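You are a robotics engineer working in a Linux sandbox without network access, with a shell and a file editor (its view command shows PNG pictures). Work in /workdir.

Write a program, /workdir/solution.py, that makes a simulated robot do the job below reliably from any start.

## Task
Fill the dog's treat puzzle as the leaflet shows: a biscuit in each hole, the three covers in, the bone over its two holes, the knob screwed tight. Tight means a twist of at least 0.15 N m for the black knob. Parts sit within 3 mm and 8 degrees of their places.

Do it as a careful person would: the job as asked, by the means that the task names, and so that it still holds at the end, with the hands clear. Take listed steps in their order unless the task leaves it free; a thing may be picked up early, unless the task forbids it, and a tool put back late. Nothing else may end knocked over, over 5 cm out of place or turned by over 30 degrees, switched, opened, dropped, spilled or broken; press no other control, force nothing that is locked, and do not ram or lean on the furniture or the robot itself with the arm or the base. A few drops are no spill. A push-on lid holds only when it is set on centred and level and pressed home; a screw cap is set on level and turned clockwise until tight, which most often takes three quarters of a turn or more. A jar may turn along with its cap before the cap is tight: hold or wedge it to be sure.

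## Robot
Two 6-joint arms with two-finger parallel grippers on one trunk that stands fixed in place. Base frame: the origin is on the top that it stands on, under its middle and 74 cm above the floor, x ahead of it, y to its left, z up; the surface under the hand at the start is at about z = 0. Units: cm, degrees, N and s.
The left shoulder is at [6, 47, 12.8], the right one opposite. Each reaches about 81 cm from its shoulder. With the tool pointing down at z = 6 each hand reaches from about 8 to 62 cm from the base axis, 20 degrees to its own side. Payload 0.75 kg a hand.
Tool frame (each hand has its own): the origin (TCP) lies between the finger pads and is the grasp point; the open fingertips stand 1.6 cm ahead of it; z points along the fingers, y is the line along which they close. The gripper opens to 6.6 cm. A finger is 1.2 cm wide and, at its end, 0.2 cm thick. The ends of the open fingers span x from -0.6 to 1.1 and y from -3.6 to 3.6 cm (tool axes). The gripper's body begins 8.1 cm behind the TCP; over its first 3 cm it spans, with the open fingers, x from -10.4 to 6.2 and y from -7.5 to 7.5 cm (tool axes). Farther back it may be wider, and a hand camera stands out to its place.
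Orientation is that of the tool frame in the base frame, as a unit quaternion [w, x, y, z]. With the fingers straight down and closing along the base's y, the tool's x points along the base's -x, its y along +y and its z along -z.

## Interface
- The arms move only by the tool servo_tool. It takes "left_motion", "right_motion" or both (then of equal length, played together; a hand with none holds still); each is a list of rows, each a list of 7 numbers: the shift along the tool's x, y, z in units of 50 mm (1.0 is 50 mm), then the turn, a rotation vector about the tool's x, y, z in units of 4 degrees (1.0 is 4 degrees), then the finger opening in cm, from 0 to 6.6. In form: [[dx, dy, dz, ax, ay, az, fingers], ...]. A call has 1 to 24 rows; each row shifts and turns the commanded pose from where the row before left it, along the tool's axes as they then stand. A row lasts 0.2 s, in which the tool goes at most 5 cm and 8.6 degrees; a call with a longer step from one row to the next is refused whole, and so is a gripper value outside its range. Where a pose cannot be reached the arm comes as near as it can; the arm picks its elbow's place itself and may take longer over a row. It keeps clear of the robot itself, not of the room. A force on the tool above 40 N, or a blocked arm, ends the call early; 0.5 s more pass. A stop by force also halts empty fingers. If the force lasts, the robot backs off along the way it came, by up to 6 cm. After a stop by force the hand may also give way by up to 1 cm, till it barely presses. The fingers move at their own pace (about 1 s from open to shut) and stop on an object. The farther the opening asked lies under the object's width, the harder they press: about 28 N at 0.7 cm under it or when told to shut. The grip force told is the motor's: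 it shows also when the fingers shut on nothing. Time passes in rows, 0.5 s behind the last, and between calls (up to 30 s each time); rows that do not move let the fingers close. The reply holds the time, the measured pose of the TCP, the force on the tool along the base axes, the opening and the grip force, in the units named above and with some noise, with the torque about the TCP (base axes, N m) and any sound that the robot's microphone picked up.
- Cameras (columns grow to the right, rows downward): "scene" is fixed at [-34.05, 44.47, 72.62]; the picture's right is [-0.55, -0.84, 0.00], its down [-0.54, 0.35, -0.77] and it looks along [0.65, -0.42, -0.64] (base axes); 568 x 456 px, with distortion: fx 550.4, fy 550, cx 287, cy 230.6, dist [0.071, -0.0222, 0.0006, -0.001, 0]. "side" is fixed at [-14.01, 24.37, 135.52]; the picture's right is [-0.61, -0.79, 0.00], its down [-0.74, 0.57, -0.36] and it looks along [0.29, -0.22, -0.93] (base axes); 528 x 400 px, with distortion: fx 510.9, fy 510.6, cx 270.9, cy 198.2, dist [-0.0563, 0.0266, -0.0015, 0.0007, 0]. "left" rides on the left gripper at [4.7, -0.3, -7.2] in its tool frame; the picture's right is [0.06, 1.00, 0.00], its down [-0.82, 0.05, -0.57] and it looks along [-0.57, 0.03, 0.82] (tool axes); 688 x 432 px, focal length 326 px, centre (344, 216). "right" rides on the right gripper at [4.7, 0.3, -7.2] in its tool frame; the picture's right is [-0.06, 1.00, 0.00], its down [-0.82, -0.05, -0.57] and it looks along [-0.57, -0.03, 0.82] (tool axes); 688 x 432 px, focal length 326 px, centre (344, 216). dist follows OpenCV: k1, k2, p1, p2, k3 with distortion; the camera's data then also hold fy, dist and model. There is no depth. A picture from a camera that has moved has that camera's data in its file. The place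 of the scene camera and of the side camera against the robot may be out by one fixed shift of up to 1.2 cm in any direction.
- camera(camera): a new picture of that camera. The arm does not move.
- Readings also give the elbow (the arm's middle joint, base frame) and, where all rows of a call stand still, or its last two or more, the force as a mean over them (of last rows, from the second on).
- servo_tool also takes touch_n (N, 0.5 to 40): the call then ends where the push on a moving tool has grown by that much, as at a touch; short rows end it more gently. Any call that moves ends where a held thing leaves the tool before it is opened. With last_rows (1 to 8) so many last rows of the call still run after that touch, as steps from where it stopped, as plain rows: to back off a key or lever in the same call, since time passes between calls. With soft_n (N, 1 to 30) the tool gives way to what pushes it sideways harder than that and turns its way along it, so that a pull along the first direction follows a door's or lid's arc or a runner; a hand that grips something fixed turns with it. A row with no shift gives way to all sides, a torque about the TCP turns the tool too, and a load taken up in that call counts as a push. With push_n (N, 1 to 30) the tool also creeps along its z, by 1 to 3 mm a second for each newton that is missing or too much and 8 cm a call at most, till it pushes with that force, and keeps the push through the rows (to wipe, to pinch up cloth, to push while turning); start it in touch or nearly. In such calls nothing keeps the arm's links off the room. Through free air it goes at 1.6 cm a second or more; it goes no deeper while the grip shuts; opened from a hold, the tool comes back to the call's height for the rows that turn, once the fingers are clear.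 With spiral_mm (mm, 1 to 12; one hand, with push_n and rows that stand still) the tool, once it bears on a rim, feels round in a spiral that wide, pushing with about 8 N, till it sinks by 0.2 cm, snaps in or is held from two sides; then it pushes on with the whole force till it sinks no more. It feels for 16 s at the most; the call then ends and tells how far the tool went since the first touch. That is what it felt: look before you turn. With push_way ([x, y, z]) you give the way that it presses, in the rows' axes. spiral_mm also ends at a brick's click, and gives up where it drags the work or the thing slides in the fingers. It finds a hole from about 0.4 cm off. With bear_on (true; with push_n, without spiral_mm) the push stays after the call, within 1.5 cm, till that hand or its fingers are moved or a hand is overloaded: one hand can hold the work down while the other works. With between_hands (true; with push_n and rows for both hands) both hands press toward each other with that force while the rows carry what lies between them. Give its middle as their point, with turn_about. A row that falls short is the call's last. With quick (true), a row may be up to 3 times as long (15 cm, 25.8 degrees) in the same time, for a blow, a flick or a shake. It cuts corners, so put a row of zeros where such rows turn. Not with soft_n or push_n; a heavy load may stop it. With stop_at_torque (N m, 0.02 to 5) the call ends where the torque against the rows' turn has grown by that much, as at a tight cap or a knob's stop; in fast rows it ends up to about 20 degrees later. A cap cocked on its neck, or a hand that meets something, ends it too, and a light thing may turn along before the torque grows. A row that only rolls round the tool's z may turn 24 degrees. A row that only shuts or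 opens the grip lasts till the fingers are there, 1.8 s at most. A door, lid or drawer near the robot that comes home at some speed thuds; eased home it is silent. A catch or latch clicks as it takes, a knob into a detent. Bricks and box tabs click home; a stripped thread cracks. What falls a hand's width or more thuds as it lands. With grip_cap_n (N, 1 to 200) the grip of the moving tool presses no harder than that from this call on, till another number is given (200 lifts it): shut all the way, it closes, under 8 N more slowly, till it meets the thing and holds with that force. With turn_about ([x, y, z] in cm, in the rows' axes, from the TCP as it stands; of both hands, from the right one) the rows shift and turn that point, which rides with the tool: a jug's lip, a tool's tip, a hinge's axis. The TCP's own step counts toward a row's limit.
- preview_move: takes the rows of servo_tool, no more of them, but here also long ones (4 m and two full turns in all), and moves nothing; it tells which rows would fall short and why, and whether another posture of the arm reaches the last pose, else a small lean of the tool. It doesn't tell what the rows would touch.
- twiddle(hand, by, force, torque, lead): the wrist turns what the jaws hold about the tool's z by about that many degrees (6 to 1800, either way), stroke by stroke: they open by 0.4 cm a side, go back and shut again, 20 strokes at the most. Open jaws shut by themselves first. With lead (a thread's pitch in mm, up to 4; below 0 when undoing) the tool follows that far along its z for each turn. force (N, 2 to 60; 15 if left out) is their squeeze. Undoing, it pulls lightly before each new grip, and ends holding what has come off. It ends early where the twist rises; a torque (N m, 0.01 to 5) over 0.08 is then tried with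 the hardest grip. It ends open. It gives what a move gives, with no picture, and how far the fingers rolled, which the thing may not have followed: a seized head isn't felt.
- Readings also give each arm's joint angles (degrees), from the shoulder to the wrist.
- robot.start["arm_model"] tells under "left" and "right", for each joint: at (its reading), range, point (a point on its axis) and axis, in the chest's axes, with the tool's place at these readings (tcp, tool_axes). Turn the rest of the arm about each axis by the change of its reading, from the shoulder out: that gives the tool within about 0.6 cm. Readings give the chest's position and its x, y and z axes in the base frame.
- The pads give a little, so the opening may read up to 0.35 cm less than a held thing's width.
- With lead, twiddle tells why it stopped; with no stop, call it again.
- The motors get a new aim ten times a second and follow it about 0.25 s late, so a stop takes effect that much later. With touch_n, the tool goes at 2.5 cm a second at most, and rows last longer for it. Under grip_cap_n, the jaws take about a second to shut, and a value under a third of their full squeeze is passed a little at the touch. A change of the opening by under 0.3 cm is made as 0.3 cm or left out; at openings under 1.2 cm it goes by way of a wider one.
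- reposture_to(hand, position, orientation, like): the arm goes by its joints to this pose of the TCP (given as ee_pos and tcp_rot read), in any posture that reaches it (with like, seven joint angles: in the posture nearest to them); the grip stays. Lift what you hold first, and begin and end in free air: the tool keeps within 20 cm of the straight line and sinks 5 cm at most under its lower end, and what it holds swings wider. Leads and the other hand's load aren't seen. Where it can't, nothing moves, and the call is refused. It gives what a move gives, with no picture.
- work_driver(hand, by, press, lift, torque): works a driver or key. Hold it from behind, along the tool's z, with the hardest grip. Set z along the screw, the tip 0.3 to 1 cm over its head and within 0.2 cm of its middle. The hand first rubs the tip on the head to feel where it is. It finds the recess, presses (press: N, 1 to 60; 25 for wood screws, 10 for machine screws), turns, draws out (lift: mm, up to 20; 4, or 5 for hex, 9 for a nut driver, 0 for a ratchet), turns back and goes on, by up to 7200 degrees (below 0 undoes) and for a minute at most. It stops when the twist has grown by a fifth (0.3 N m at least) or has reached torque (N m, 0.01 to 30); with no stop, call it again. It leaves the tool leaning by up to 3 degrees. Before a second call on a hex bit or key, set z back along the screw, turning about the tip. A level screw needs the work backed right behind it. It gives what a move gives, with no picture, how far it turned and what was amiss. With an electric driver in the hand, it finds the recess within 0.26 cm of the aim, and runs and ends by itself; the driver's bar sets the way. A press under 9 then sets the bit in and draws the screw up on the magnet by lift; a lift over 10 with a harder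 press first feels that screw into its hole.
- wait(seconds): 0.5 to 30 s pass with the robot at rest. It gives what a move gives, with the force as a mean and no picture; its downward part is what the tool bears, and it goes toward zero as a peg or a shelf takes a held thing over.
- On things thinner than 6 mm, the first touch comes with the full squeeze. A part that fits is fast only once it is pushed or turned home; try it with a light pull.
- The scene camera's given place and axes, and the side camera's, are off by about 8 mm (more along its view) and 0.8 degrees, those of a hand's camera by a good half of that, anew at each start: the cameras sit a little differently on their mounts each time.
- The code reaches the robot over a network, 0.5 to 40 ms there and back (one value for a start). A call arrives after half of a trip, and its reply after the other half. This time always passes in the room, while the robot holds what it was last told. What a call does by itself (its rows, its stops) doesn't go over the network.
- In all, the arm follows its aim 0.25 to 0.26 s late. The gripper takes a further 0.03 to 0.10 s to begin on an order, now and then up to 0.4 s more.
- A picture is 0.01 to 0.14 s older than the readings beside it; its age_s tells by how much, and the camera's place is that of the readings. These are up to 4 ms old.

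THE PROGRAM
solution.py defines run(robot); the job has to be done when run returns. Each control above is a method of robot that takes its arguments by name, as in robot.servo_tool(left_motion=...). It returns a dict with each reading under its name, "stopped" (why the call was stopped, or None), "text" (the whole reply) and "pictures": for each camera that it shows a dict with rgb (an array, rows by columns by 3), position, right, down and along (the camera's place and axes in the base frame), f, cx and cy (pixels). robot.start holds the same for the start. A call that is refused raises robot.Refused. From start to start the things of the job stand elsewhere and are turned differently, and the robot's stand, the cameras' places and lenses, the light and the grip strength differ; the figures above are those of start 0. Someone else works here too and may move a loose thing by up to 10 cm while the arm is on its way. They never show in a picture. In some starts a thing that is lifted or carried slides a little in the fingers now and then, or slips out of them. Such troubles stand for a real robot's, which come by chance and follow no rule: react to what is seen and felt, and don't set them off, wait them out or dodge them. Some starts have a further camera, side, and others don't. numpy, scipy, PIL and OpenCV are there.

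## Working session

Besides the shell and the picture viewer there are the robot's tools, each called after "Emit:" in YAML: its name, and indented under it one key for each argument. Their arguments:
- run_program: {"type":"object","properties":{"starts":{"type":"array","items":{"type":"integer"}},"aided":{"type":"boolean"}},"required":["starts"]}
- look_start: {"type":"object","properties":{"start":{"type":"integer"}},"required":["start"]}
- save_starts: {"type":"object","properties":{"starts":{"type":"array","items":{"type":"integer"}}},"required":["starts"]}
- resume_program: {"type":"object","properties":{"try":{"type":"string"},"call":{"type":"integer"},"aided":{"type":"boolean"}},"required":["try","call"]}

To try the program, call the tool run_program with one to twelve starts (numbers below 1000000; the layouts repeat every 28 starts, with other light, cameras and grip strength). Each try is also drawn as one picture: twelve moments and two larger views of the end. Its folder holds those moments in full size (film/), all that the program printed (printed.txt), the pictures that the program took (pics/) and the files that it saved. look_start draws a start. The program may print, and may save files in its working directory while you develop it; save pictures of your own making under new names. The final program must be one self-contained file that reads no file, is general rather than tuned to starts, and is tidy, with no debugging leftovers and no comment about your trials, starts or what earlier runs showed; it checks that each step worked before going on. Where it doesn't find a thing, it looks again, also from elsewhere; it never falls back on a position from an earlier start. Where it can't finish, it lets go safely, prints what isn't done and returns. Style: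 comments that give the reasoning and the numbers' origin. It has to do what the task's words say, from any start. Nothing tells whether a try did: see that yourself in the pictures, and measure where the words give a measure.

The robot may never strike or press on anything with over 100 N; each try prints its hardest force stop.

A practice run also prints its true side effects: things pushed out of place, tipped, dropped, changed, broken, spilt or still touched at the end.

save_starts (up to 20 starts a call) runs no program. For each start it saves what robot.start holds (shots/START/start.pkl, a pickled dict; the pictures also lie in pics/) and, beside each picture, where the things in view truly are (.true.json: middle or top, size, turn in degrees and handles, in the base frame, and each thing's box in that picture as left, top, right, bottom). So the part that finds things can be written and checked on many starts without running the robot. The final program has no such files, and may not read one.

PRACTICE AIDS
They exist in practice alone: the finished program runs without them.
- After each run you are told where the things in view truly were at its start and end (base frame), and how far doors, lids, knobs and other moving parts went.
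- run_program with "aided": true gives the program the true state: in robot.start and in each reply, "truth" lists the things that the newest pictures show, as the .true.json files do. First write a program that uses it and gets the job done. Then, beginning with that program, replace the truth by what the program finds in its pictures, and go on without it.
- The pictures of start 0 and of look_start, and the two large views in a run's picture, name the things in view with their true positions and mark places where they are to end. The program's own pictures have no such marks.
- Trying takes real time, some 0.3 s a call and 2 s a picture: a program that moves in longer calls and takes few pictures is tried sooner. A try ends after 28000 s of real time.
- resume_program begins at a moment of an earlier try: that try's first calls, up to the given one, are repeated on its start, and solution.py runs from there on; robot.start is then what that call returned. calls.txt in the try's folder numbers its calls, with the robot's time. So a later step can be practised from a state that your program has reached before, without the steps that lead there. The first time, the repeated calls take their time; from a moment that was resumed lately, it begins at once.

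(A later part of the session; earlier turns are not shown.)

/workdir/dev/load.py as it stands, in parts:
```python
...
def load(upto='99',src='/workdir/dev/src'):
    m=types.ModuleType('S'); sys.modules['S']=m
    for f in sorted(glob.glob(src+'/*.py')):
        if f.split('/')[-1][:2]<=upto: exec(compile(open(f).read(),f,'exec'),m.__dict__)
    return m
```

```bash
cd /workdir/dev; sed -n 330,640p src/80_job.py; cat summ.py; cat harness.py
```

```text
                return False
        if seat.kind is KNOB:  # caught on the stud it can pivot in the fingers, which feels like going on
            self.look_with_load(arm)
            miss = inv(wanted(THREAD_START)) @ arm.tool @ self.hold
            return norm(miss[:2, 3]) < 0.3 and miss[2, 3] < 0.35 and lean_of(miss) < 6
        return True

    def release(self):
        self.holder = self.held = self.hold = None

    def withdraw(self, arm):
        """Up off a part, and on to where it shows above the open fingers."""
        place = way_out(arm, 2.5)
        if place is not None:
            arm.shift_to(place)
        arm.opening = OPEN
        arm.straight(hover(arm, arm.tool, 5 if place is None else 2.5, along_fingers=True), rest=2)

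    def put_in(self, arm, seat, turn):
        kind, scene = seat.kind, self.scene
        for _ in range(3):
            self.line_up(arm, seat, turn)
            if self.insert(arm, seat, turn):
                break
            arm.settle(self.over_seat(seat, turn, max(seat.rim, 0) + 1.0)[:3, 3], 0.5, 0.4, self.hold[:3, 3], tries=3)
        else:
            raise Setback(f"the {seat.name} does not go in")
        self.check_grip()
        placed = arm.tool @ self.hold
        self.release()
        self.lose(kind, placed[:3, 3])  # until it has been seen to sit
        if kind is KNOB:  # a quarter turn starts the thread
            self.stroke(arm, placed, arm.tool, 100, stop_at_torque=TIGHT)
        opening = kind.width + (0.5 if kind is BISCUIT else 1.0)
        arm.fingers(opening)
        if kind is BISCUIT and arm.gap < opening - 0.2:  # spread inside the hole, they would lift the board
            arm.fingers(kind.width)
            arm.shift_to(arm.tool[:3, 3] + 0.4 * UP)
            arm.fingers(opening)
        self.withdraw(arm)
        view = arm.look().view()
        if not self.check_seat(self.flatten(arm, view, seat) if kind is BISCUIT else view, seat):
            raise Setback(f"the {seat.name} does not sit right")
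        self.lost = None
        scene.fallen.discard(kind)

    def flatten(self, arm, view, seat):
        """A dropped biscuit can stay leaning on the wall of its hole; the shut fingertips then press its
        high side down. Returns the last view of it. The dots tell the lean to within 6 degrees."""
        for _ in range(3):
            self.scene.track_board(view)
            flat = self.scene.board @ seat.local
            top = biscuit_top(view, flat)
            if top is None or lean_of(top) < 9:
                break
            # 0.55 cm off the middle still leaves the fingers clear of the wall.
            place = carry(flat, BISCUIT.height * UP) - 0.55 * unit(top[:3, 2] * (1, 1, 0))
            arm.fingers(0, BISCUIT.squeeze)
            arm.settle(place + 2.0 * UP, 0.2, 0.3, FINGERTIP, tries=2)
            arm.settle(place + 1.1 * UP, 0.08, 0.15, FINGERTIP)
            self.lower(arm, FINGERTIP, place, circles=(0.3, 0.45, 0.45))
            arm.shift_to(arm.tool[:3, 3] + 1.5 * UP)
            self.withdraw(arm)
            view = arm.look().view()
        return view

    def check_seat(self, view, seat):
        seat.filled = True  # the board is looked for with the part on it
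        self.scene.track_board(view)
        seat.filled = sits(seat, self.scene.seat_miss(view, seat), 0.5 if seat.kind is BISCUIT else 0.35)
        return seat.filled

    def put_down(self, arm, goal):
        scene, kind = self.scene, self.held.kind
        self.travel(arm, hover(arm, goal @ inv(self.hold), CARRY_HEIGHT + 0.5), rest=2)
        shot = arm.look()
        self.check_grip()
        known = self.measure_hold(shot)
        view = self.without_load(shot)
        scene.track_board(view)
        scene.survey(view, arm)
        if scene.obstacles(arm, near_margin=0.3).room(carry(goal, kind.shape.corners())) < 0:
            raise Setback(f"the place for the {kind.name} is not free")
        arm.straight(moved(goal, (1.2 if known else 2.5) * UP) @ inv(self.hold))
        self.lower(arm, self.hold[:3, 3], goal[:3, 3] - 0.05 * UP)
        placed = arm.tool @ self.hold
        self.release()
        self.lose(kind, placed[:3, 3])  # until it has been seen to stand
        arm.fingers(kind.width + 1.0)
        self.withdraw(arm)
        found = locate(arm.look().view(), kind, levelled(goal), 1.0) if known and lean_of(goal) < 20 else None
        if found is not None:
            scene.enter(kind, found)
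            self.lost = None
            scene.fallen.discard(kind)

    def set_aside(self, arm):
        """Puts the held part on the table, to take it afresh."""
        scene, thing = self.scene, self.held
        thing.pose = arm.tool @ self.hold
        seat = next(seat for seat in scene.seats if seat.kind is thing.kind and not seat.filled)
        obstacles = scene.obstacles(arm, with_other_arm=False)
        move = plan_stopover(scene, thing, seat, lambda spot: plan_release(arm, thing.kind, self.hold, spot, obstacles), 20)
        if move.cost == np.inf:
            raise Setback(f"there is no place to put the {thing.kind.name} down")
        self.put_down(arm, move.goal)

    def fill(self, seat):
        """One move of a part towards the seat."""
        scene, kind = self.scene, seat.kind
        if not any(thing.kind is kind for thing in scene.loose):
            if not self.search(kind, scene.board[:3, 3]):
                raise Stuck(f"no {kind.name} is to be seen")
            return
        thing, move, direct = plan_fetch(scene, seat)
        if move.cost == np.inf:  # what is known may be out of date
            scene.loose.remove(thing)
            self.lose(kind, thing.pose[:3, 3])
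            raise Setback(f"no arm can bring the {kind.name} to its place")
        place = thing.pose
        try:
            self.take(move.arm, thing, move.grip)
            if move.goal is None:
                self.set_aside(move.arm)
                return
            place = move.goal @ upright(0, 0, 0, move.turn)
            if direct:
                self.put_in(move.arm, seat, move.turn)
            else:
                self.put_down(move.arm, place)
        except Setback:
            if thing in scene.loose or (thing is self.held and self.gripping()):  # not for want of the part
                move.arm.shunned.append(place @ move.grip)
            raise

    # ----- the knob -----

    def stroke(self, arm, knob, start, angle, step=7.5, **options):
        """Turns the hand on clockwise, along the thread through the pose start. False at a torque stop."""
        about = upright(*knob[:3, 3])
        hand = inv(about) @ start
        turns = np.linspace(0, angle, int(np.ceil(angle / step)) + 1)[1:] - yaw_of(arm.tool @ inv(start))
        tools = [about @ upright(0, 0, -PITCH * turn / 360, -turn) @ hand for turn in turns]
        tools = list(itertools.takewhile(lambda tool: arm.joints_for(moved(tool, 0.5 * UP)) is not None, tools))
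        return not tools or arm.follow(tools, learn=False, **options)

    def sight_knob(self, arm, knob, radius):
        found = locate(arm.look().view(), KNOB, knob, radius)
        if found is None:
            self.scene.seats[-1].filled = False
            self.lose(KNOB, knob[:3, 3])
            raise Setback("the knob is not where it was")
        return upright(*found[:3, 3])

    def wind_back(self, arm, knob, yaw, tilt):
        """Takes the open hand to the start of a stroke. Returns the knob as seen from there."""
        now = polar(arm.side, arm.tool)[3] + heading(arm.side, knob[:3, 3])
        arm.shift_to(arm.tool[:3, 3] + 0.3 * UP)
        arm.follow([moved(knob_grip(turned, tilt), knob[:3, 3] + 0.4 * UP)
                    for turned in np.linspace(now, yaw, int(abs(yaw - now) / 7.5) + 2)], rest=1)
        return self.sight_knob(arm, knob, 0.4)

    def twist(self, arm, knob, steps, enough=np.inf):
        """Turns on in short steps until the wrist reads enough; returns the mean of the last readings."""
        start, torques = arm.tool, []
        while len(torques) < steps and (len(torques) < 3 or np.mean(torques[-3:]) < enough):
            self.stroke(arm, knob, start, 5, step=2.5)
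            torques.append(arm.torque[2])
        return np.mean(torques[-3:])

    def tighten(self):
        """Screws the knob down stroke by stroke, and then twists it until the wrist shows it to be tight."""
        scene, opening = self.scene, KNOB.width + 2 * SIDE_ROOM
        knob = scene.board @ upright(*STUD, (THREAD_START + BONE.height) / 2)
        strokes = {arm: plan_stroke(arm, knob, scene.obstacles(arm, KNOB, with_other_arm=False)) for arm in self.arms}
        arm = max(self.arms, key=lambda arm: strokes[arm][0] - 4 * strokes[arm][2] - apart(arm.tool, knob))
        length, yaw, tilt = strokes[arm]
        if length < 30:
            raise Setback("there is no room to turn the knob")
        arm.opening = opening
        self.travel(arm, hover(arm, moved(knob_grip(yaw, tilt), knob[:3, 3]), 4, along_fingers=True), rest=2)
        knob = self.sight_knob(arm, knob, 1.0)
        arm.straight(moved(knob_grip(yaw, tilt), knob[:3, 3] + 0.5 * UP), length=1.0)
        is_down, waist = False, (KNOB.tips + 0.4) * UP
        for _ in range(60):  # it takes 6 turns, and a stroke is 40 to 320 degrees
            knob = self.wind_back(arm, knob, yaw, tilt)
            idle = self.twist(arm, knob, 3) if is_down else 0.0  # the wrist's own friction, about 0.1 N m
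            arm.settle(carry(knob, waist), 0.1, 0.15, carry(inv(knob_grip(yaw, tilt)), waist), tries=6)
            arm.fingers(0, KNOB.squeeze)
            if arm.gap < KNOB.width - 0.55:
                raise Setback("the knob is not in the fingers")
            if is_down:
                # A stop by torque lets the hand spring back, so the last twist is made without one.
                # Twice the twist that is asked for covers the readings' scatter; the pads slip at about 0.4 N m.
                self.tight = self.twist(arm, knob, 10, idle + 2 * TIGHT) > idle + 1.4 * TIGHT
                is_down = False
            elif self.stroke(arm, knob, arm.tool, length, stop_at_torque=TIGHT):
                knob = moved(knob, -PITCH * length / 360 * UP)
            else:
                is_down = True
            arm.fingers(opening)
            if self.tight:
                break
        self.withdraw(arm)
        if not self.tight or knob[2, 3] > scene.board[2, 3] + BONE.height + 0.3:
            self.tight = False
            raise Setback("the knob does not come down tight on the bone")

    # ----- the steps -----

    def inspect(self):
        """A last look at the covers and the bone, from a second side where one seems amiss."""
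        scene = self.scene
        doubtful = [seat for seat in scene.seats if seat.kind not in (BISCUIT, KNOB)]
        for turn in (0, 50, -50):
            shot = self.look_at(scene.board[:3, 3], 18, turn) if doubtful else None
            if shot is not None and scene.track_board(view := shot.view()):
                doubtful = [seat for seat in doubtful if not sits(seat, scene.seat_miss(view, seat), 0.35)]
        for seat in doubtful:
            seat.filled = False
            if seat.kind is BONE:
                raise Stuck("the bone has turned under the knob")
            self.lose(seat.kind, (scene.board @ seat.local)[:3, 3])
        self.inspected = not doubtful

    def free_hands(self):
        """Sets a held part down, or notes where it was lost, and takes low hands up."""
        if self.holder is not None:
            arm, kind = self.holder, self.held.kind
            arm.play([], 6, learn=False)  # empty fingers need a second to shut
            if self.gripping():
                if kind.lowest(arm.tool @ self.hold) < CARRY_HEIGHT - 1.5 and (place := way_out(arm, 3)) is not None:
                    arm.shift_to(place)
                self.set_aside(arm)
            else:
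                self.lose(kind, arm.tool[:3, 3])
                self.release()
        for arm in self.arms:
            if arm.opening == 0:
                arm.fingers(min(arm.gap + 1.0, OPEN))
            if arm.opening < OPEN and arm.tool[2, 3] < CARRY_HEIGHT + 3:
                self.withdraw(arm)

    def find_lost(self):
        """A fallen part is looked for at once, as it may lie in the way."""
        kind, place = self.lost
        self.scene.distrust(place, 25)
        self.search(kind, place, rounds=1)
        self.lost = None

    def steps_left(self):
        """What is still to do, as (name, action), in order."""
        steps = [] if self.calibrated else [("finding the board", self.calibrate)]
        steps += [(seat.name, functools.partial(self.fill, seat)) for seat in self.scene.seats if not seat.filled]
        steps += [] if self.tight else [("screwing the knob tight", self.tighten)]
        return steps + ([] if self.inspected else [("the last check", self.inspect)])

    def work(self):
        attempts = collections.Counter()
        while steps := self.steps_left():
            name, action = steps[0]
            attempts[name] += 1
            for arm in self.arms if attempts[name] == 1 else ():
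                arm.shunned.clear()
            if attempts[name] > ATTEMPTS:
                raise Stuck(f"{ATTEMPTS} attempts did not do it")
            try:
                self.free_hands()
                if self.lost is not None:
                    self.find_lost()
                else:
                    action()
            except Setback as setback:
                print(f"{name}: {setback}")

    def finish(self):
        for action in [self.free_hands] * 3 + [functools.partial(self.park, arm) for arm in self.arms]:
            try:
                action()
            except Setback as setback:
                print(f"clearing the hands: {setback}")


def run(robot):
    job = Job(robot)
    try:
        job.work()
        print("Done: all parts sit in their places and the knob is tight.")
    except Stuck as reason:
        print(f"Giving up, as {reason}. Not done: {', '.join(name for name, _ in job.steps_left())}.")
    finally:
        job.finish()
import sys,glob,re
for d in sorted(glob.glob('/workdir/runs/%s_start*'%sys.argv[1]),key=lambda d:int(d.split('start')[1])):
    print('==',d.split('/')[-1])
    L=open(d+'/out.txt').read().split('\n')
    for i,l in enumerate(L):
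        if re.search(r'SETBACK|^   ! |Error|^exit|^calls|^twist|^idle|^Not|^Done|^Giving|examine|find_lost|search|lower.*False|check_seat.*False|set_aside|put_down',l) and 'torque grew' not in l: print(re.sub(r' +',' ',l.split(" ['")[0])[:170])
"""dev only: logs all replies, traces the job's steps, replays offline"""
import sys,pickle,time,traceback,functools,copy,os,json
import numpy as np,cv2
np.set_printoptions(precision=2,suppress=True,linewidth=250)
STD=('time_s','left_','right_','chest','taken','left joints allow','right joints allow','stops so far')
class Rec:
    def __init__(s,robot): s._r=robot; s.start=robot.start; s.Refused=robot.Refused; s.log=[]; s.n=0; s.t=0; s.truth=robot.start.get('truth'); s.npic=0
    def __getattr__(s,name):
        def call(**kw):
            o=getattr(s._r,name)(**kw); s.n+=1; s.t=o.get('time_s',s.t); s.truth=o.get('truth',s.truth); r=dict(o)
            if o.get('pictures'):
                s.npic+=1; r['pictures']={k:{**v,'rgb':cv2.imencode('.png',v['rgb'],[cv2.IMWRITE_PNG_COMPRESSION,1])[1]} for k,v in o['pictures'].items()}
            s.log.append((name,kw,r)); ex=[l for l in o['text'].split('\n') if l and not l.startswith(STD)]
            if ex or o.get('stopped'): print('   ! call',s.n,name,o.get('stopped'),ex)
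            return o
        return call
    def save(s): pickle.dump((s.start,[None]*(s.n-len(s.log))+s.log),open('rec.pkl','wb'))
class Replay:
    class Refused(Exception): pass
    def __init__(s,d): s.start,s.log=pickle.load(open(d+'/rec.pkl','rb')); s.i=sum(x is None for x in s.log); s.d=d
    def __getattr__(s,name):
        def call(**kw):
            if s.i>=len(s.log): raise SystemExit('end of log')
            n,k,o=s.log[s.i]; s.i+=1
            if n!=name: raise SystemExit('diverged at %d'%s.i)
            o=dict(o)
            if o.get('pictures'): o['pictures']={k:{**v,'rgb':cv2.imdecode(v['rgb'],1)} for k,v in o['pictures'].items()}
            return o
        return call
def short(S,x):
    if isinstance(x,np.ndarray): return '[%.2f %.2f %.2f|%.1f %.1f]'%(*x[:3,3],S.yaw_of(x),S.lean_of(x)) if x.shape==(4,4) else str(x) if x.size<7 else 'arr'
    if isinstance(x,(float,np.floating)): return '%.2f'%x
    if isinstance(x,S.Arm): return x.side[0].upper()
    if isinstance(x,S.Thing): return x.kind.name+short(S,x.pose)
    if isinstance(x,(S.Kind,S.Seat)): return x.name
    if isinstance(x,S.Fit): return 'fit%s s%.2f n%d'%(short(S,x.pose),x.score,x.count)
    if isinstance(x,S.Move): return 'move(%.1f %s tilt %.0f turn %d)'%(x.cost,x.arm and x.arm.side,np.degrees(np.arcsin(x.grip[2,0]))*-1 if x.grip is not None else 0,x.turn)+short(S,x.goal)
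    if isinstance(x,(tuple,list)): return '('+' '.join(short(S,a) for a in x[:6])+')'
    if isinstance(x,(bool,np.bool_,int,str,type(None))): return str(x)
    return '_'
def trace(S,rec,extra={}):
    depth=[0]
    def wrap(cls,name,pre=True,post=None):
        f=getattr(cls,name,None)
        if f is None: return
        @functools.wraps(f)
        def g(*a,**k):
            head=' '*depth[0]+name+' '+' '.join(short(S,x) for x in a[1:])
            if pre: print('#%d t%.0f %s'%(rec.n,rec.t,head))
            depth[0]+=1; n0=rec.n; t0=time.process_time()
            try: r=f(*a,**k)
            except S.Setback as e:
                if not getattr(e,'told',0): e.told=1; print('#%d SETBACK in %s: %s'%(rec.n,name,e))
                raise
            finally: depth[0]-=1
            if post or not pre: print('#%d   %s -> %s %s'%(rec.n,head if not pre else ' '*depth[0]+name,short(S,r),post(a,r,rec.n-n0,time.process_time()-t0) if post else ''))
            return r
        setattr(cls,name,g)
    def hold(a,r,n,t):
        j=a[0]; P=a[1].tool()@j.hold; tr=[x for x in (rec.truth or []) if j.held.kind.name.split()[0] in x['name'].replace('round dog','') and np.linalg.norm(np.array(x['centre'][:2])-P[:2,3])<3]
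        return 'hold %s axis %s at %s %s'%(j.hold[:3,3],j.hold[:3,2]*57.3,short(S,P),[(x['centre'],x['yaw'],x['tilt']) for x in tr] or '')
    J=S.Job
    for n in 'calibrate search see_board take line_up put_in put_down set_aside tighten examine inspect find_lost'.split(): wrap(J,n)
    wrap(S,'plan_fetch',False,lambda a,r,n,t:'cpu %.1f'%t); wrap(S,'locate_fallen',False,lambda a,r,n,t:'cpu %.1f'%t); wrap(J,'twist',False); wrap(J,'sight',False); wrap(J,'measure_hold',False,hold); wrap(J,'lower',False,lambda a,r,n,t:'%d calls miss %s F %s'%(n,a[3]-S.carry(a[1].tool,a[2]),a[1].force)); wrap(S,'biscuit_top',False)
    wrap(S.Arm,'settle',False,lambda a,r,n,t:'%d calls miss %s'%(n,a[1]-S.carry(a[0].tool,a[4] if len(a)>4 else np.zeros(3)))); wrap(S.Arm,'fingers',False,lambda a,r,n,t:'gap %.2f'%a[0].gap)
    wrap(S.Scene,'track_board',False,lambda a,r,n,t:short(S,a[0].board)); wrap(S.Scene,'see_leaflet',False,lambda a,r,n,t:short(S,a[0].leaflet)+' %.0f'%a[0].leaflet_votes.max())
    wrap(S.Calibration,'solve',False,lambda a,r,n,t:'n %d cost %.1f'%(len(a[0].boards),a[0].cost)); wrap(J,'insert',False)
    wrap(J,'check_seat',False); wrap(S.Scene,'seat_miss',False); wrap(J,'wind_back',False)
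    f=S.Scene.enter
    def enter(s,kind,placed,*a,**k):
        n=len(s.loose); r=f(s,kind,placed,*a,**k)
        if len(s.loose)>n: print('#%d    new %s %s'%(rec.n,kind.name,short(S,placed)))
        return r
    S.Scene.enter=enter
def dump(S,job,f):
    if hasattr(job.scene.leaflet_votes,'max') and job.calibrated: job.scene.leaflet_votes=0
    class P(pickle.Pickler):
        def persistent_id(s,o):
            if isinstance(o,S.Kind): return ('kind',o.name)
            if isinstance(o,(Rec,Replay)): return ('robot',)
    P(open(f,'wb')).dump(job)
def restore(S,rec,f):
    class U(pickle.Unpickler):
        def persistent_load(s,p): return rec if p[0]=='robot' else next(k for k in S.KINDS if k.name==p[1])
    return U(open(f,'rb')).load()
def checkpoints(S,rec,d):
    os.makedirs(d,exist_ok=True)
    for n in ('fill','put_in','tighten','free_hands'):
        def mk(f):
            def g(job,*a,**k):
                if not os.path.exists(f'{d}/{rec.n}.pkl') or isinstance(rec._r,Replay): dump(S,job,f'{d}/{rec.n}.pkl')
                return f(job,*a,**k)
            return g
        setattr(S.Job,n,mk(getattr(S.Job,n)))
def looks(S,rec,job):
    """job state as it was when the picture of call n had been used"""
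    os.makedirs('st',exist_ok=True); f=S.Arm.play; g=S.Arm.look; done=[None]
    def flush():
        if done[0]: dump(S,job,'st/%d.pkl'%done[0]); done[0]=None
    def play(*a,**k): flush(); return f(*a,**k)
    def look(*a,**k): flush(); r=g(*a,**k); done[0]=rec.n; return r
    S.Arm.play=play; S.Arm.look=look; rec.flush=flush
def resume(robot,run,n,fn,out='out.txt'):
    if out: sys.stdout=open(out,'w',buffering=1)
    from load import load
    S=load(); rec=Rec(robot); rec.n=n; trace(S,rec); job=restore(S,rec,f'/workdir/runs/{run}/ck/{n}.pkl'); t=time.time()
    if not isinstance(robot,Replay): checkpoints(S,rec,'ck'); looks(S,rec,job)
    try: fn(S,rec,job)
    except SystemExit as e: print('exit',e)
    except Exception: traceback.print_exc(file=sys.stdout)
    print('calls',rec.n,'pics',rec.npic,'wall %.0f cpu %.0f'%(time.time()-t,time.process_time()))
    if not isinstance(robot,Replay): rec.flush(); rec.save()
    return S,rec,job
def main(robot,after=None,out='out.txt',new=False):
    if out: sys.stdout=open(out,'w',buffering=1)
    from load import load
    if not isinstance(robot,Replay): os.system('cp -r /workdir/dev/src .')
    S=load(src=robot.d+'/src') if isinstance(robot,Replay) and not new else load(); rec=Rec(robot); trace(S,rec); t=time.time(); job=S.Job(rec)
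    if not isinstance(robot,Replay): checkpoints(S,rec,'ck'); looks(S,rec,job)
    if after: after(S,rec,job)
    S.Job.__new__=lambda c,*a:job if a else object.__new__(c); S.Job.__init__=lambda s,r:None
    try: S.run(rec)
    except SystemExit as e: print('exit',e)
    except Exception: traceback.print_exc(file=sys.stdout)
    print('calls',rec.n,'pics',rec.npic,'wall %.0f cpu %.0f'%(time.time()-t,time.process_time()))
    if not isinstance(robot,Replay): rec.flush(); rec.save()
    return S,rec,job
```

Emit:
run_program:
  starts: [95,97,93,103,13,31]
  aided: true

```text
start 95: the program ran to its end; ended at 628 s after 398 calls; force stops 0; side effects: none; picture: runs/034_start95/film.png
truly, at the start (base frame, cm): treat puzzle board middle [28.2, -7.4, 3.2], turned -92.0 degrees; round dog biscuit middle [48.3, 1.3, 0.8], turned 29.0 degrees; round dog biscuit middle [19.0, 11.5, 0.8], turned 13.0 degrees; round dog biscuit middle [40.2, 16.8, 0.8], turned 67.0 degrees; round dog biscuit middle [16.8, 33.9, 0.8], turned 170.0 degrees; round dog biscuit middle [35.1, 16.7, 0.8], turned -129.0 degrees; round cover middle [44.9, -22.7, 1.7], turned -147.0 degrees; square cover middle [7.2, -15.8, 1.7], turned 133.0 degrees; triangle cover middle [25.8, -44.7, 1.7], turned 65.0 degrees; wooden bone middle [36.8, 29.2, 0.8], turned 10.0 degrees; black knob middle [33.3, -31.3, 1.1], turned 11.0 degrees; leaflet middle [62.4, -8.3, 13.3], turned -89.0 degrees
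truly, at the end (base frame, cm): treat puzzle board middle [28.1, -7.6, 3.2], turned -93.0 degrees; round dog biscuit middle [22.9, -16.5, 1.8], turned -11.0 degrees; round dog biscuit middle [33.4, -2.9, 1.8], turned -165.0 degrees; round dog biscuit middle [23.9, -7.2, 1.8], turned -151.0 degrees; round cover middle [24.3, 1.9, 4.4], turned -110.0 degrees; square cover middle [23.9, -7.4, 4.4], turned 87.0 degrees; triangle cover middle [22.6, -16.9, 4.4], turned 147.0 degrees; wooden bone middle [33.1, -7.8, 4.3], turned -92.0 degrees; black knob middle [33.1, -7.8, 6.1], turned -85.0 degrees; leaflet middle [62.4, -8.3, 13.3], turned -89.0 degrees

start 97: the program ran to its end; ended at 787 s after 475 calls; force stops 0; side effects: none; picture: runs/034_start97/film.png
truly, at the start (base frame, cm): treat puzzle board middle [25.3, -4.1, 3.2], turned -177.0 degrees; round dog biscuit middle [7.7, 26.3, 0.8], turned 157.0 degrees; round dog biscuit middle [40.6, 23.8, 0.8], turned 131.0 degrees; round dog biscuit middle [19.6, 24.5, 0.8], turned -153.0 degrees; round dog biscuit middle [37.7, 13.2, 0.8], turned -49.0 degrees; round dog biscuit middle [43.4, 14.2, 0.8], turned -39.0 degrees; round cover middle [40.8, -46.9, 1.7], turned 134.0 degrees; square cover middle [32.2, -21.4, 1.7], turned 70.0 degrees; triangle cover middle [28.5, -34.4, 1.7], turned -50.0 degrees; wooden bone middle [30.8, 31.5, 0.8], turned -178.0 degrees; black knob middle [13.2, -27.7, 1.1], turned 159.0 degrees; leaflet middle [58.4, -11.5, 13.3], turned -83.0 degrees
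truly, at the end (base frame, cm): treat puzzle board middle [25.3, -4.1, 3.2], turned -177.0 degrees; round dog biscuit middle [25.1, 0.1, 1.8], turned 169.0 degrees; round dog biscuit middle [34.3, 0.6, 1.8], turned 105.0 degrees; round dog biscuit middle [16.0, 0.3, 1.8], turned -172.0 degrees; round dog biscuit middle [20.7, -9.4, 1.8], turned -76.0 degrees; round dog biscuit middle [30.3, -9.0, 1.8], turned -66.0 degrees; round cover middle [34.3, 0.5, 4.4], turned -164.0 degrees; square cover middle [25.1, 0.1, 4.4], turned 92.0 degrees; triangle cover middle [16.3, 0.5, 4.4], turned -58.0 degrees; wooden bone middle [25.5, -9.2, 4.3], turned 3.0 degrees; black knob middle [25.5, -9.1, 6.1], turned 132.0 degrees; leaflet middle [58.4, -11.5, 13.3], turned -83.0 degrees

start 93: the program ran to its end; ended at 614 s after 418 calls; force stops 0; side effects: none; picture: runs/034_start93/film.png
truly, at the start (base frame, cm): treat puzzle board middle [32.2, 6.0, 3.2], turned -85.0 degrees; round dog biscuit middle [25.8, 29.7, 0.8], turned -10.0 degrees; round dog biscuit middle [22.9, 38.0, 0.8], turned 55.0 degrees; round dog biscuit middle [32.3, 30.0, 0.8], turned -18.0 degrees; round dog biscuit middle [46.3, -1.7, 0.8], turned -160.0 degrees; round dog biscuit middle [46.0, 32.8, 0.8], turned -2.0 degrees; round cover middle [43.1, -17.8, 1.7], turned -37.0 degrees; square cover middle [32.8, -15.8, 1.7], turned 116.0 degrees; triangle cover middle [19.2, -32.8, 1.7], turned 102.0 degrees; wooden bone middle [38.2, 31.6, 0.8], turned -89.0 degrees; black knob middle [25.5, -23.2, 1.1], turned 1.0 degrees; leaflet middle [63.0, -0.7, 13.3], turned -94.0 degrees
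truly, at the end (base frame, cm): treat puzzle board middle [32.2, 6.2, 3.2], turned -84.0 degrees; round dog biscuit middle [28.4, -3.5, 1.8], turned -41.0 degrees; round dog biscuit middle [36.6, 11.6, 1.8], turned 29.0 degrees; round dog biscuit middle [28.1, 5.7, 1.8], turned -42.0 degrees; round dog biscuit middle [37.8, 1.8, 1.8], turned -136.0 degrees; round dog biscuit middle [27.1, 14.8, 1.8], turned -47.0 degrees; round cover middle [26.9, 14.8, 4.4], turned -2.0 degrees; square cover middle [28.0, 5.8, 4.4], turned 96.0 degrees; triangle cover middle [28.2, -3.9, 4.4], turned 156.0 degrees; wooden bone middle [37.1, 6.7, 4.3], turned -84.0 degrees; black knob middle [37.2, 6.7, 6.1], turned -17.0 degrees

start 103: the program ran to its end; ended at 831 s after 505 calls; force stops 0; side effects: none; picture: runs/034_start103/film.png
truly, at the start (base frame, cm): treat puzzle board middle [19.4, -4.4, 3.2], turned -105.0 degrees; round dog biscuit middle [23.1, 29.6, 0.8], turned 175.0 degrees; round dog biscuit middle [37.4, 47.2, 0.8], turned 99.0 degrees; round dog biscuit middle [19.7, 22.9, 0.8], turned 36.0 degrees; round dog biscuit middle [7.8, 17.8, 0.8], turned 148.0 degrees; round dog biscuit middle [20.2, 16.0, 0.8], turned -90.0 degrees; round cover middle [24.8, -27.3, 1.7], turned -140.0 degrees; square cover middle [35.3, -28.4, 1.7], turned 109.0 degrees; triangle cover middle [20.6, -36.1, 1.7], turned -108.0 degrees; wooden bone middle [36.1, 24.5, 0.8], turned -42.0 degrees; black knob middle [43.3, -19.2, 1.1], turned 47.0 degrees; leaflet middle [63.1, 15.1, 13.3], turned -91.0 degrees
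truly, at the end (base frame, cm): treat puzzle board middle [19.4, -4.5, 3.2], turned -106.0 degrees; round dog biscuit middle [17.8, 5.6, 1.8], turned 138.0 degrees; round dog biscuit middle [22.8, -10.4, 1.8], turned 24.0 degrees; round dog biscuit middle [15.4, -3.3, 1.8], turned 21.0 degrees; round dog biscuit middle [12.3, -11.9, 1.8], turned 151.0 degrees; round dog biscuit middle [25.6, -1.3, 1.8], turned -99.0 degrees; round cover middle [17.8, 5.6, 4.4], turned -107.0 degrees; square cover middle [15.3, -3.2, 4.4], turned 164.0 degrees; triangle cover middle [12.7, -12.1, 4.4], turned -105.0 degrees; wooden bone middle [24.2, -5.9, 4.3], turned -105.0 degrees; black knob middle [24.2, -5.8, 6.1], turned 59.0 degrees; leaflet middle [63.1, 15.1, 13.3], turned -91.0 degrees

start 13: the program ran to its end; ended at 830 s after 505 calls; force stops 0; side effects: none; picture: runs/034_start13/film.png
truly, at the start (base frame, cm): treat puzzle board middle [25.3, -4.1, 3.2], turned -177.0 degrees; round dog biscuit middle [7.7, 26.3, 0.8], turned 157.0 degrees; round dog biscuit middle [40.6, 23.8, 0.8], turned 131.0 degrees; round dog biscuit middle [19.6, 24.5, 0.8], turned -153.0 degrees; round dog biscuit middle [37.7, 13.2, 0.8], turned -49.0 degrees; round dog biscuit middle [43.4, 14.2, 0.8], turned -39.0 degrees; round cover middle [40.8, -46.9, 1.7], turned 134.0 degrees; square cover middle [32.2, -21.4, 1.7], turned 70.0 degrees; triangle cover middle [28.5, -34.4, 1.7], turned -50.0 degrees; wooden bone middle [30.8, 31.5, 0.8], turned -178.0 degrees; black knob middle [13.2, -27.7, 1.1], turned 159.0 degrees; leaflet middle [58.4, -11.5, 13.3], turned -83.0 degrees
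truly, at the end (base frame, cm): treat puzzle board middle [25.3, -4.1, 3.2], turned -177.0 degrees; round dog biscuit middle [25.1, 0.2, 1.8], turned 169.0 degrees; round dog biscuit middle [20.8, -9.3, 1.8], turned 92.0 degrees; round dog biscuit middle [34.3, 0.5, 1.8], turned -151.0 degrees; round dog biscuit middle [15.8, 0.2, 1.8], turned -75.0 degrees; round dog biscuit middle [30.3, -8.9, 1.8], turned -55.0 degrees; round cover middle [34.2, 0.4, 4.4], turned -170.0 degrees; square cover middle [25.1, 0.0, 4.4], turned 92.0 degrees; triangle cover middle [16.2, 0.5, 4.4], turned -58.0 degrees; wooden bone middle [25.5, -9.2, 4.3], turned 3.0 degrees; black knob middle [25.5, -9.1, 6.1], turned 132.0 degrees; leaflet middle [58.4, -11.5, 13.3], turned -83.0 degrees

start 31: the program ran to its end; ended at 734 s after 470 calls; force stops 0; side effects: none; picture: runs/034_start31/film.png
truly, at the start (base frame, cm): treat puzzle board middle [34.6, -4.2, 3.2], turned -74.0 degrees; round dog biscuit middle [12.5, 33.5, 0.8], turned -122.0 degrees; round dog biscuit middle [36.0, 15.6, 0.8], turned 160.0 degrees; round dog biscuit middle [11.8, 15.4, 0.8], turned 9.0 degrees; round dog biscuit middle [25.4, 18.8, 0.8], turned -56.0 degrees; round dog biscuit middle [24.6, 32.7, 0.8], turned -16.0 degrees; round cover middle [28.9, -30.6, 1.7], turned -170.0 degrees; square cover middle [34.1, -44.8, 1.7], turned 164.0 degrees; triangle cover middle [15.3, -16.3, 1.7], turned 56.0 degrees; wooden bone middle [37.5, 22.8, 0.8], turned 179.0 degrees; black knob middle [42.1, -31.2, 1.1], turned -71.0 degrees; leaflet middle [63.6, -14.1, 13.3], turned -92.0 degrees
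truly, at the end (base frame, cm): treat puzzle board middle [34.5, -4.5, 3.2], turned -75.0 degrees; round dog biscuit middle [38.1, 1.3, 1.8], turned -116.0 degrees; round dog biscuit middle [30.5, -5.6, 1.8], turned 147.0 degrees; round dog biscuit middle [32.1, -14.8, 1.8], turned -26.0 degrees; round dog biscuit middle [40.5, -8.0, 1.8], turned -46.0 degrees; round dog biscuit middle [28.1, 3.4, 1.8], turned -41.0 degrees; round cover middle [28.2, 3.3, 4.4], turned -146.0 degrees; square cover middle [30.4, -5.5, 4.4], turned -165.0 degrees; triangle cover middle [31.9, -14.3, 4.4], turned 45.0 degrees; wooden bone middle [39.3, -3.3, 4.3], turned 105.0 degrees; black knob middle [39.3, -3.3, 6.1], turned -60.0 degrees; leaflet middle [63.6, -14.1, 13.3], turned -92.0 degrees
```

```bash
cd /workdir/dev; python summ.py 034 | cut -c1-170 | awk '/^==/{n=0}{if(n++<20)print}'; grep -c . ../runs/034_start95/out.txt; head -30 ../runs/034_start95/out.txt | cut -c1-200; grep -n -i repost ../runs/034_start*/calls.txt | cut -c1-250
```

```text
== 034_start13
#159 t232 search round cover [25.63 -4.31 3.57]
#248 check_seat _ round cover -> False 
#248 SETBACK in put_in: the round cover does not sit right
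#248 t412 find_lost 
#248 t412 search round cover [34.58 0.26 3. ]
#251 t420 examine round cover [33.96 1.59 4.3 ] 0
#342 t524 put_down L [12.00 11.00 0.00|-150.0 0.0]
Done: all parts sit in their places and the knob is tight.
calls 505 pics 115 wall 967 cpu 53
== 034_start31
#199 t281 search square cover [34.33 -4.38 3.49]
Done: all parts sit in their places and the knob is tight.
calls 470 pics 105 wall 889 cpu 48
== 034_start93
Done: all parts sit in their places and the knob is tight.
calls 418 pics 81 wall 782 cpu 43
== 034_start95
 ! call 2 servo_tool stopped in row 17 (left hand): the arm was blocked; the commanded pose is now the measured one
#2 SETBACK in calibrate: the left arm was stopped: stopped in row 17 (left hand): the arm was blocked; the commanded pose is now the measured one
Done: all parts sit in their places and the knob is tight.
calls 398 pics 80 wall 802 cpu 41
== 034_start97
#154 t216 search round cover [25.59 -4.33 3.57]
#317 t493 put_down L [12.00 11.00 0.00|-150.0 0.0]
Done: all parts sit in their places and the knob is tight.
calls 475 pics 110 wall 921 cpu 49
== 034_start103
#151 t208 search biscuit [19.69 -4.73 3.45]
Done: all parts sit in their places and the knob is tight.
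calls 505 pics 114 wall 948 cpu 50
336
#0 t0 calibrate 
   ! call 2 servo_tool stopped in row 17 (left hand): the arm was blocked; the commanded pose is now the measured one ['stopped in row 17 (left hand): the arm was blocked; the commanded pose is now th
#2 SETBACK in calibrate: the left arm was stopped: stopped in row 17 (left hand): the arm was blocked; the commanded pose is now the measured one
finding the board: the left arm was stopped: stopped in row 17 (left hand): the arm was blocked; the commanded pose is now the measured one
#2 t7 calibrate 
#7    see_leaflet _ -> None [54.45 -7.16 0.00|3.0 0.0] 409
#7    solve  -> [27.33 -7.36 3.50|-91.7 0.0] n 1 cost 1.1
#9    see_leaflet _ -> None [54.45 -7.16 0.00|3.0 0.0] 643
#9    solve  -> [27.44 -7.09 3.50|-91.4 0.0] n 2 cost 1.7
#11    see_leaflet _ -> None [54.45 -7.16 0.00|3.0 0.0] 809
#11    solve  -> [27.54 -7.18 3.50|-91.6 0.0] n 3 cost 4.3
#14    see_leaflet _ -> None [53.50 -8.21 0.00|3.0 0.0] 1218
#14    solve  -> [27.61 -7.15 3.50|-91.9 0.0] n 4 cost 8.1
#16    see_leaflet _ -> None [53.50 -8.21 0.00|3.0 0.0] 1485
#16    solve  -> [27.58 -7.19 3.50|-91.9 0.0] n 5 cost 10.0
#18    see_leaflet _ -> None [53.50 -8.21 0.00|3.0 0.0] 1485
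#18    solve  -> [27.55 -7.19 3.50|-91.8 0.0] n 6 cost 14.6
#20    see_leaflet _ -> None [52.50 -8.26 0.00|3.0 0.0] 1722
#20    solve  -> [27.53 -7.16 3.50|-91.9 0.0] n 7 cost 21.8
#22    see_leaflet _ -> None [52.50 -8.26 0.00|3.0 0.0] 2106
#22    solve  -> [27.50 -7.15 3.50|-91.9 0.0] n 8 cost 24.9
#23    fingers 2.50 -> None gap 2.47
#27    see_leaflet _ -> None [52.00 -8.00 0.00|0.0 0.0] 2457
#27    solve  -> [28.04 -7.47 3.50|-92.6 0.0] n 9 cost 30.5
#29    see_leaflet _ -> None [52.00 -8.00 0.00|0.0 0.0] 2658
#29    solve  -> [28.11 -7.51 3.50|-92.6 0.0] n 10 cost 32.5
#31    see_leaflet _ -> None [52.50 -8.26 0.00|3.0 0.0] 2947
#31    solve  -> [28.11 -7.54 3.50|-92.4 0.0] n 11 cost 35.9
#34    see_leaflet _ -> None [52.50 -8.26 0.00|3.0 0.0] 2989
#34    solve  -> [28.19 -7.59 3.50|-92.5 0.0] n 12 cost 38.7
../runs/034_start13/calls.txt:1:1 2.0 s reposture_to
../runs/034_start95/calls.txt:1:1 2.1 s reposture_to
../runs/034_start95/calls.txt:3:3 8.4 s reposture_to
```

```bash
cd /workdir/dev; cat > c1.py <<'E'
import pickle,sys,numpy as np
np.set_printoptions(precision=2,suppress=True,linewidth=200)
for r in ('034_start95','034_start13'):
    st,log=pickle.load(open('/workdir/runs/%s/rec.pkl'%r,'rb'))
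    print(r,st['left_joint angles'],st['left_ee_pos'],st['right_joint angles'],st['right_ee_pos'])
    for n,kw,o in log[:5]:
        print(n,{k:(np.round(v,2).tolist() if n=='reposture_to' and k!='hand' else len(v)) for k,v in kw.items()})
        print('   ',o['left_joint angles'],o['left_ee_pos'],o['left_force'],o['right_joint angles'],o['right_ee_pos'],o['stopped'])
    print(log[0][2]['text'][:1500])
E
python c1.py; sed -n 1,140p src/70_plan.py
```

```text
034_start95 [56.5, 50.5, 0.0, 11.2, 0.0, 119.8, 56.1] [35.17, 2.96, 21.58] [37.8, -3.6, 0.0, 82.2, 0.0, 102.5, 37.5] [32.18, -26.7, 29.04]
reposture_to {'hand': 4, 'position': [32.41, 7.13, 21.58], 'orientation': [-0.01, 0.0, 1.0, 0.01], 'like': [56.49, 26.45, 0.0, 54.86, -0.03, 100.19, 56.15]}
    [56.5, 54.4, 0.0, 3.7, 0.0, 126.2, 56.1] [34.58, 3.81, 21.36] [16.3, -25.1, 17.5] [37.8, -3.6, 0.0, 82.2, 0.0, 102.6, 37.5] [32.15, -26.72, 29.04] None
servo_tool {'left_motion': 17}
    [14.6, 56.4, 0.0, 2.6, -0.6, 126.8, 14.4] [56.34, 34.03, 20.07] [1.7, -0.3, 0.4] [37.7, -3.5, 0.0, 82.2, 0.0, 102.6, 37.4] [32.15, -26.72, 29.05] stopped in row 17 (left hand): the arm was blocked; the commanded pose is now the measured one
reposture_to {'hand': 4, 'position': [51.5, 35.28, 20.07], 'orientation': [-0.05, -0.0, 1.0, 0.02], 'like': [14.66, 27.55, 0.0, 56.15, -0.52, 102.01, 14.81]}
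    [14.6, 29.5, 0.0, 56.0, -0.6, 102.0, 14.6] [51.8, 35.24, 18.59] [12.2, -3.7, 2.6] [37.7, -3.5, 0.0, 82.2, 0.1, 102.6, 37.4] [32.15, -26.72, 29.05] None
servo_tool {'left_motion': 6}
    [5.1, -5.7, 0.0, 106.7, -0.3, 80.2, 5.0] [37.83, 44.2, 17.55] [7.4, -2.0, 2.3] [37.7, -3.5, 0.0, 82.2, 0.1, 102.6, 37.4] [32.15, -26.72, 29.05] None
servo_tool {'right_motion': 10}
    [5.1, -5.9, 0.0, 107.1, -0.2, 80.1, 5.0] [37.7, 44.24, 17.48] [7.3, -2.6, 2.1] [4.6, -6.2, 0.0, 107.0, 0.6, 79.8, 4.3] [37.86, -44.25, 17.72] None
time_s: 2.1
left_ee_pos: [34.58, 3.81, 21.36]
left_tcp_rot: [-0.021, 0.003, 0.999, 0.031]
left_force: [16.3, -25.1, 17.5]
left_wrist_torque: [-0.28, -0.19, 0.03]
left_finger_gap: 6.59
left_finger_force: 0.1
left_joint angles: [56.5, 54.4, 0.0, 3.7, 0.0, 126.2, 56.1]
left_elbow: [21.39, 23.8, 25.41]
right_ee_pos: [32.15, -26.72, 29.04]
right_tcp_rot: [-0.009, -0.003, 1.0, -0.006]
right_force: [-0.9, -0.4, -1.2]
right_wrist_torque: [-0.01, -0.1, -0.05]
right_finger_gap: 6.59
right_finger_force: 0.0
right_joint angles: [37.8, -3.6, 0.0, 82.2, 0.0, 102.6, 37.5]
right_elbow: [9.19, -44.51, 43.1]
chest position: [0.01, -0.0, 12.8]
chest axes: [[1.0, 0.0, 0.0], [0.0, 1.0, 0.0], [0.0, 0.0, 1.0]]
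034_start13 [56.3, 47.2, 0.0, 16.6, 0.1, 117.4, 55.8] [35.15, 3.25, 22.07] [36.0, -11.5, 0.0, 84.5, 0.0, 108.1, 35.9] [28.79, -30.42, 32.21]
reposture_to {'hand': 4, 'position': [32.38, 7.41, 22.07], 'orientation': [-0.01, 0.0, 1.0, 0.01], 'like': [56.33, 25.74, 0.0, 55.06, -0.0, 100.44, 55.87]}
    [56.4, 27.7, 0.0, 55.2, 0.0, 100.3, 55.7] [32.54, 7.16, 20.42] [7.7, -12.0, 3.6] [36.0, -11.5, 0.0, 84.5, 0.0, 108.1, 35.9] [28.79, -30.42, 32.22] None
servo_tool {'left_motion': 16}
    [5.4, -5.9, 0.0, 107.0, -0.1, 79.9, 5.4] [37.82, 44.05, 17.52] [6.8, -1.0, 0.9] [36.1, -11.5, 0.0, 84.5, 0.0, 108.1, 35.9] [28.79, -30.41, 32.23] None
servo_tool {'right_motion': 10}
    [5.3, -5.9, 0.0, 107.0, 0.0, 79.9, 5.3] [37.78, 44.04, 17.5] [6.4, -1.5, 1.6] [5.2, -5.4, 0.0, 106.4, 0.3, 80.1, 5.1] [38.05, -43.97, 17.57] None
servo_tool {'left_motion': 13}
    [59.2, -17.0, 0.0, 104.4, -10.9, 73.4, 30.3] [26.24, 20.12, 26.06] [0.8, 0.0, -4.2] [5.2, -5.4, 0.0, 106.6, 0.3, 79.8, 4.9] [38.06, -43.99, 17.44] None
camera {'camera': 4}
# ---------------------------------------------------------------------------
# Choosing grips and ways.
# ---------------------------------------------------------------------------

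CARRY_HEIGHT = 8.0  # of fingertips and load: above the board with its covers, stud and knob
SIDE_ROOM = 0.8  # between each open finger and the part
ELBOW_CORNERS = np.array([[-2, 4.5, 32], [-2, -4.5, 32]])  # they stand out behind when the arm draws in
TILTS = (0, 8, 16, 24, 32)

# The robot keeps a hand at table height this far from the axis of its shoulder, as preview_move
# tells it to about 0.4 cm: rows by the hand's tilt, columns by its turn away from facing outwards.
KEEP_OFF = RegularGridInterpolator(((-32, -16, 0, 16, 32), (0, 30, 60, 90, 120, 155)),
                                   [[12.3, 13.6, 15.1, 17.8, 20.4, 24.8],
                                    [12.6, 14.4, 16.1, 16.0, 17.1, 21.8],
                                    [13.9, 15.9, 16.8, 16.0, 16.7, 15.5],
                                    [19.1, 17.8, 17.5, 16.0, 16.0, 13.9],
                                    [21.0, 19.9, 20.6, 17.8, 15.1, 13.0]])


def hand_points(gap, load=None):
    return np.vstack(both_fingers(FINGER_HULL, gap) + [GRIPPER_BODY] + ([] if load is None else [load]))


def hand_room(arm, tool, points, obstacles):
    """Room round the hand and the arm at a pose; minus infinity where it is out of reach."""
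    q = arm.joints_for(tool)
    if q is None:
        return -np.inf
    elbow, wrist, _ = arm_chain(arm.side, q + arm.offsets)
    forearm = np.linspace(wrist, elbow, 5)[1:-1, None] + at_height(circle(3.5, count=4), -3.0)
    housing = SHOULDER[arm.side] + ELBOW_CORNERS @ (rot_z(q[0]) @ rot_y(q[1])).T
    points = np.vstack([carry(tool, points), forearm.reshape(-1, 3), housing])
    return min(obstacles.room(points), points[:, 2].min())


def grip_pose(kind, yaw, tilt):
    """The hand in the part's frame. A tilted fingertip hangs lower, so it is raised by that."""
    hand = hand_pose((0, 0, 0), yaw, tilt)
    height = kind.tips + 0.4 + 0.4 * np.sin(np.radians(min(abs(tilt), TILTS[-1])))
    return moved(hand, height * UP - hand[:3, :3] @ PAD)


def way_out(arm, rise):
    """The place raised as straight as can be reached, keeping to the slot between the fingers."""
    tool = arm.tool
    ways = sorted((tool[:3, :3] @ rot_y(angle) @ -UP for angle in range(-60, 61, 2)), key=lambda way: -way[2])
    places = (tool[:3, 3] + rise * way / way[2] for way in ways if way[2] > 0.6)
    return next((place for place in places if arm.joints_for(pose(tool[:3, :3], place)) is not None), None)


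def hover(arm, tool, rise, along_fingers=False):
    """The pose raised, and drawn towards the shoulder as far as that takes to reach it."""
    raised = moved(tool, rise * (tool[:3, 2] / tool[2, 2] if along_fingers else UP))
    inward = unit((SHOULDER[arm.side] - tool[:3, 3]) * (1, 1, 0))
    options = (moved(raised, distance * inward) for distance in np.arange(0, 12, 0.5))
    return next((option for option in options if arm.joints_for(option) is not None), raised)


def way_up(arm, tool):
    """The shift for a rise of 1 cm: along the fingers where they point in under the shoulder's bulge."""
    back, away = tool[:3, 2] / tool[2, 2], (tool[:3, 3] - SHOULDER[arm.side]) * (1, 1, 0)
    return back if norm(away) < 16 and back @ away > 0 else UP


def room_at_shoulder(arm, tool):
    """By how much a low hand is farther out than it has to be. The robot goes by its readings."""
    if norm(tool[:2, 3] - SHOULDER[arm.side][:2]) > 27:
        return np.inf
    _, distance, _, turn, pitch, _ = polar(arm.side, forward(arm.side, arm.joints_for(tool)))
    return distance - KEEP_OFF((np.clip(-pitch, -32, 32), min(abs(turn), 155)))


def strain(arm, tool, rise, points, obstacles, least_bend=34):
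    """How awkward it is to come down by rise to this pose: infinite if it cannot be done.
    The elbow's least bend keeps 0.8 cm of reach in hand for what later pictures show."""
    top = arm.joints_for(moved(tool, rise * UP))
    if top is None or top[2] < least_bend:
        return np.inf
    room = hand_room(arm, tool, points, obstacles)
    if room > 0:
        room = min(room, hand_room(arm, moved(tool, rise * UP), points, obstacles))
    if room <= 0:
        return np.inf
    failures = [step_between(failed, tool) for failed in arm.shunned]
    cost = sum(12 * np.exp(-(norm(step[:3]) / 5) ** 2 - (norm(step[3:]) / 20) ** 2) for step in failures)
    cost += 15 * max(0, 0.4 - room_at_shoulder(arm, tool))
    return cost + (max(0, 50 - top[2]) / 10) ** 2 + (top[5] / 110) ** 2 + (top[3] / 40) ** 2 + 4 * max(0, 0.6 - room)


class Move:
    """One arm's way to take a part and set it down: its grip, the goal, and the part's turn there."""

    def __init__(self, cost=np.inf, arm=None, grip=None, goal=None, turn=0.0):
        self.cost, self.arm, self.grip, self.goal, self.turn = cost, arm, grip, goal, turn


def cheapest(moves):
    return min(moves, key=lambda move: move.cost, default=Move())


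def grip_yaws(kind):
    return (0, 180) if kind is BONE else range(0, 360, 10)  # the bone is gripped across its bar


def plan_move(scene, thing, source, goal, rise):
    """The easiest move. The part stays level, so the hand's tilt is the same at both ends."""
    kind, best = thing.kind, Move()
    points = hand_points(kind.width + 2 * SIDE_ROOM)
    for arm in scene.arms:
        if max(norm(end[:2, 3] - SHOULDER[arm.side][:2]) for end in (source, goal)) > 72:
            continue
        obstacles = scene.obstacles(arm, but=thing, with_other_arm=False)
        for tilt in sorted([*TILTS, *(-tilt for tilt in TILTS[1:])], key=abs):
            base = (tilt / 11) ** 2 * (1 if tilt > 0 else 1.5)
            if base > best.cost:
                continue

            @functools.cache
            def setting(yaw):
                tool = goal @ grip_pose(kind, yaw, tilt)
                return strain(arm, moved(tool, rise[0] * UP), rise[1] - rise[0], points, obstacles)

            for yaw in grip_yaws(kind):
                grip = grip_pose(kind, yaw, tilt)
                taking = base + strain(arm, source @ grip, 1.5, points, obstacles)
                if taking < best.cost:
                    turn = min(kind.likenesses(), key=lambda turn: setting((yaw + turn) % 360))
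                    cost = taking + setting((yaw + turn) % 360)
                    if cost < best.cost:
                        best = Move(cost, arm, grip, goal, turn)
    return best


def plan_rescue(scene, thing):
    """A grip on an overturned part, from as near to its upper side as the table allows."""
    points, moves = hand_points(thing.kind.width + 2 * SIDE_ROOM), []
    for arm in scene.arms:
        obstacles = scene.obstacles(arm, near_margin=0.0, with_other_arm=False)
        for yaw, tilt in itertools.product(grip_yaws(thing.kind), range(-150, 151, 6)):
            grip = grip_pose(thing.kind, yaw, tilt)Traceback (most recent call last):
  File "/workdir/dev/c1.py", line 8, in <module>
    print('   ',o['left_joint angles'],o['left_ee_pos'],o['left_force'],o['right_joint angles'],o['right_ee_pos'],o['stopped'])
                ~^^^^^^^^^^^^^^^^^^^^^
KeyError: 'left_joint angles'
```

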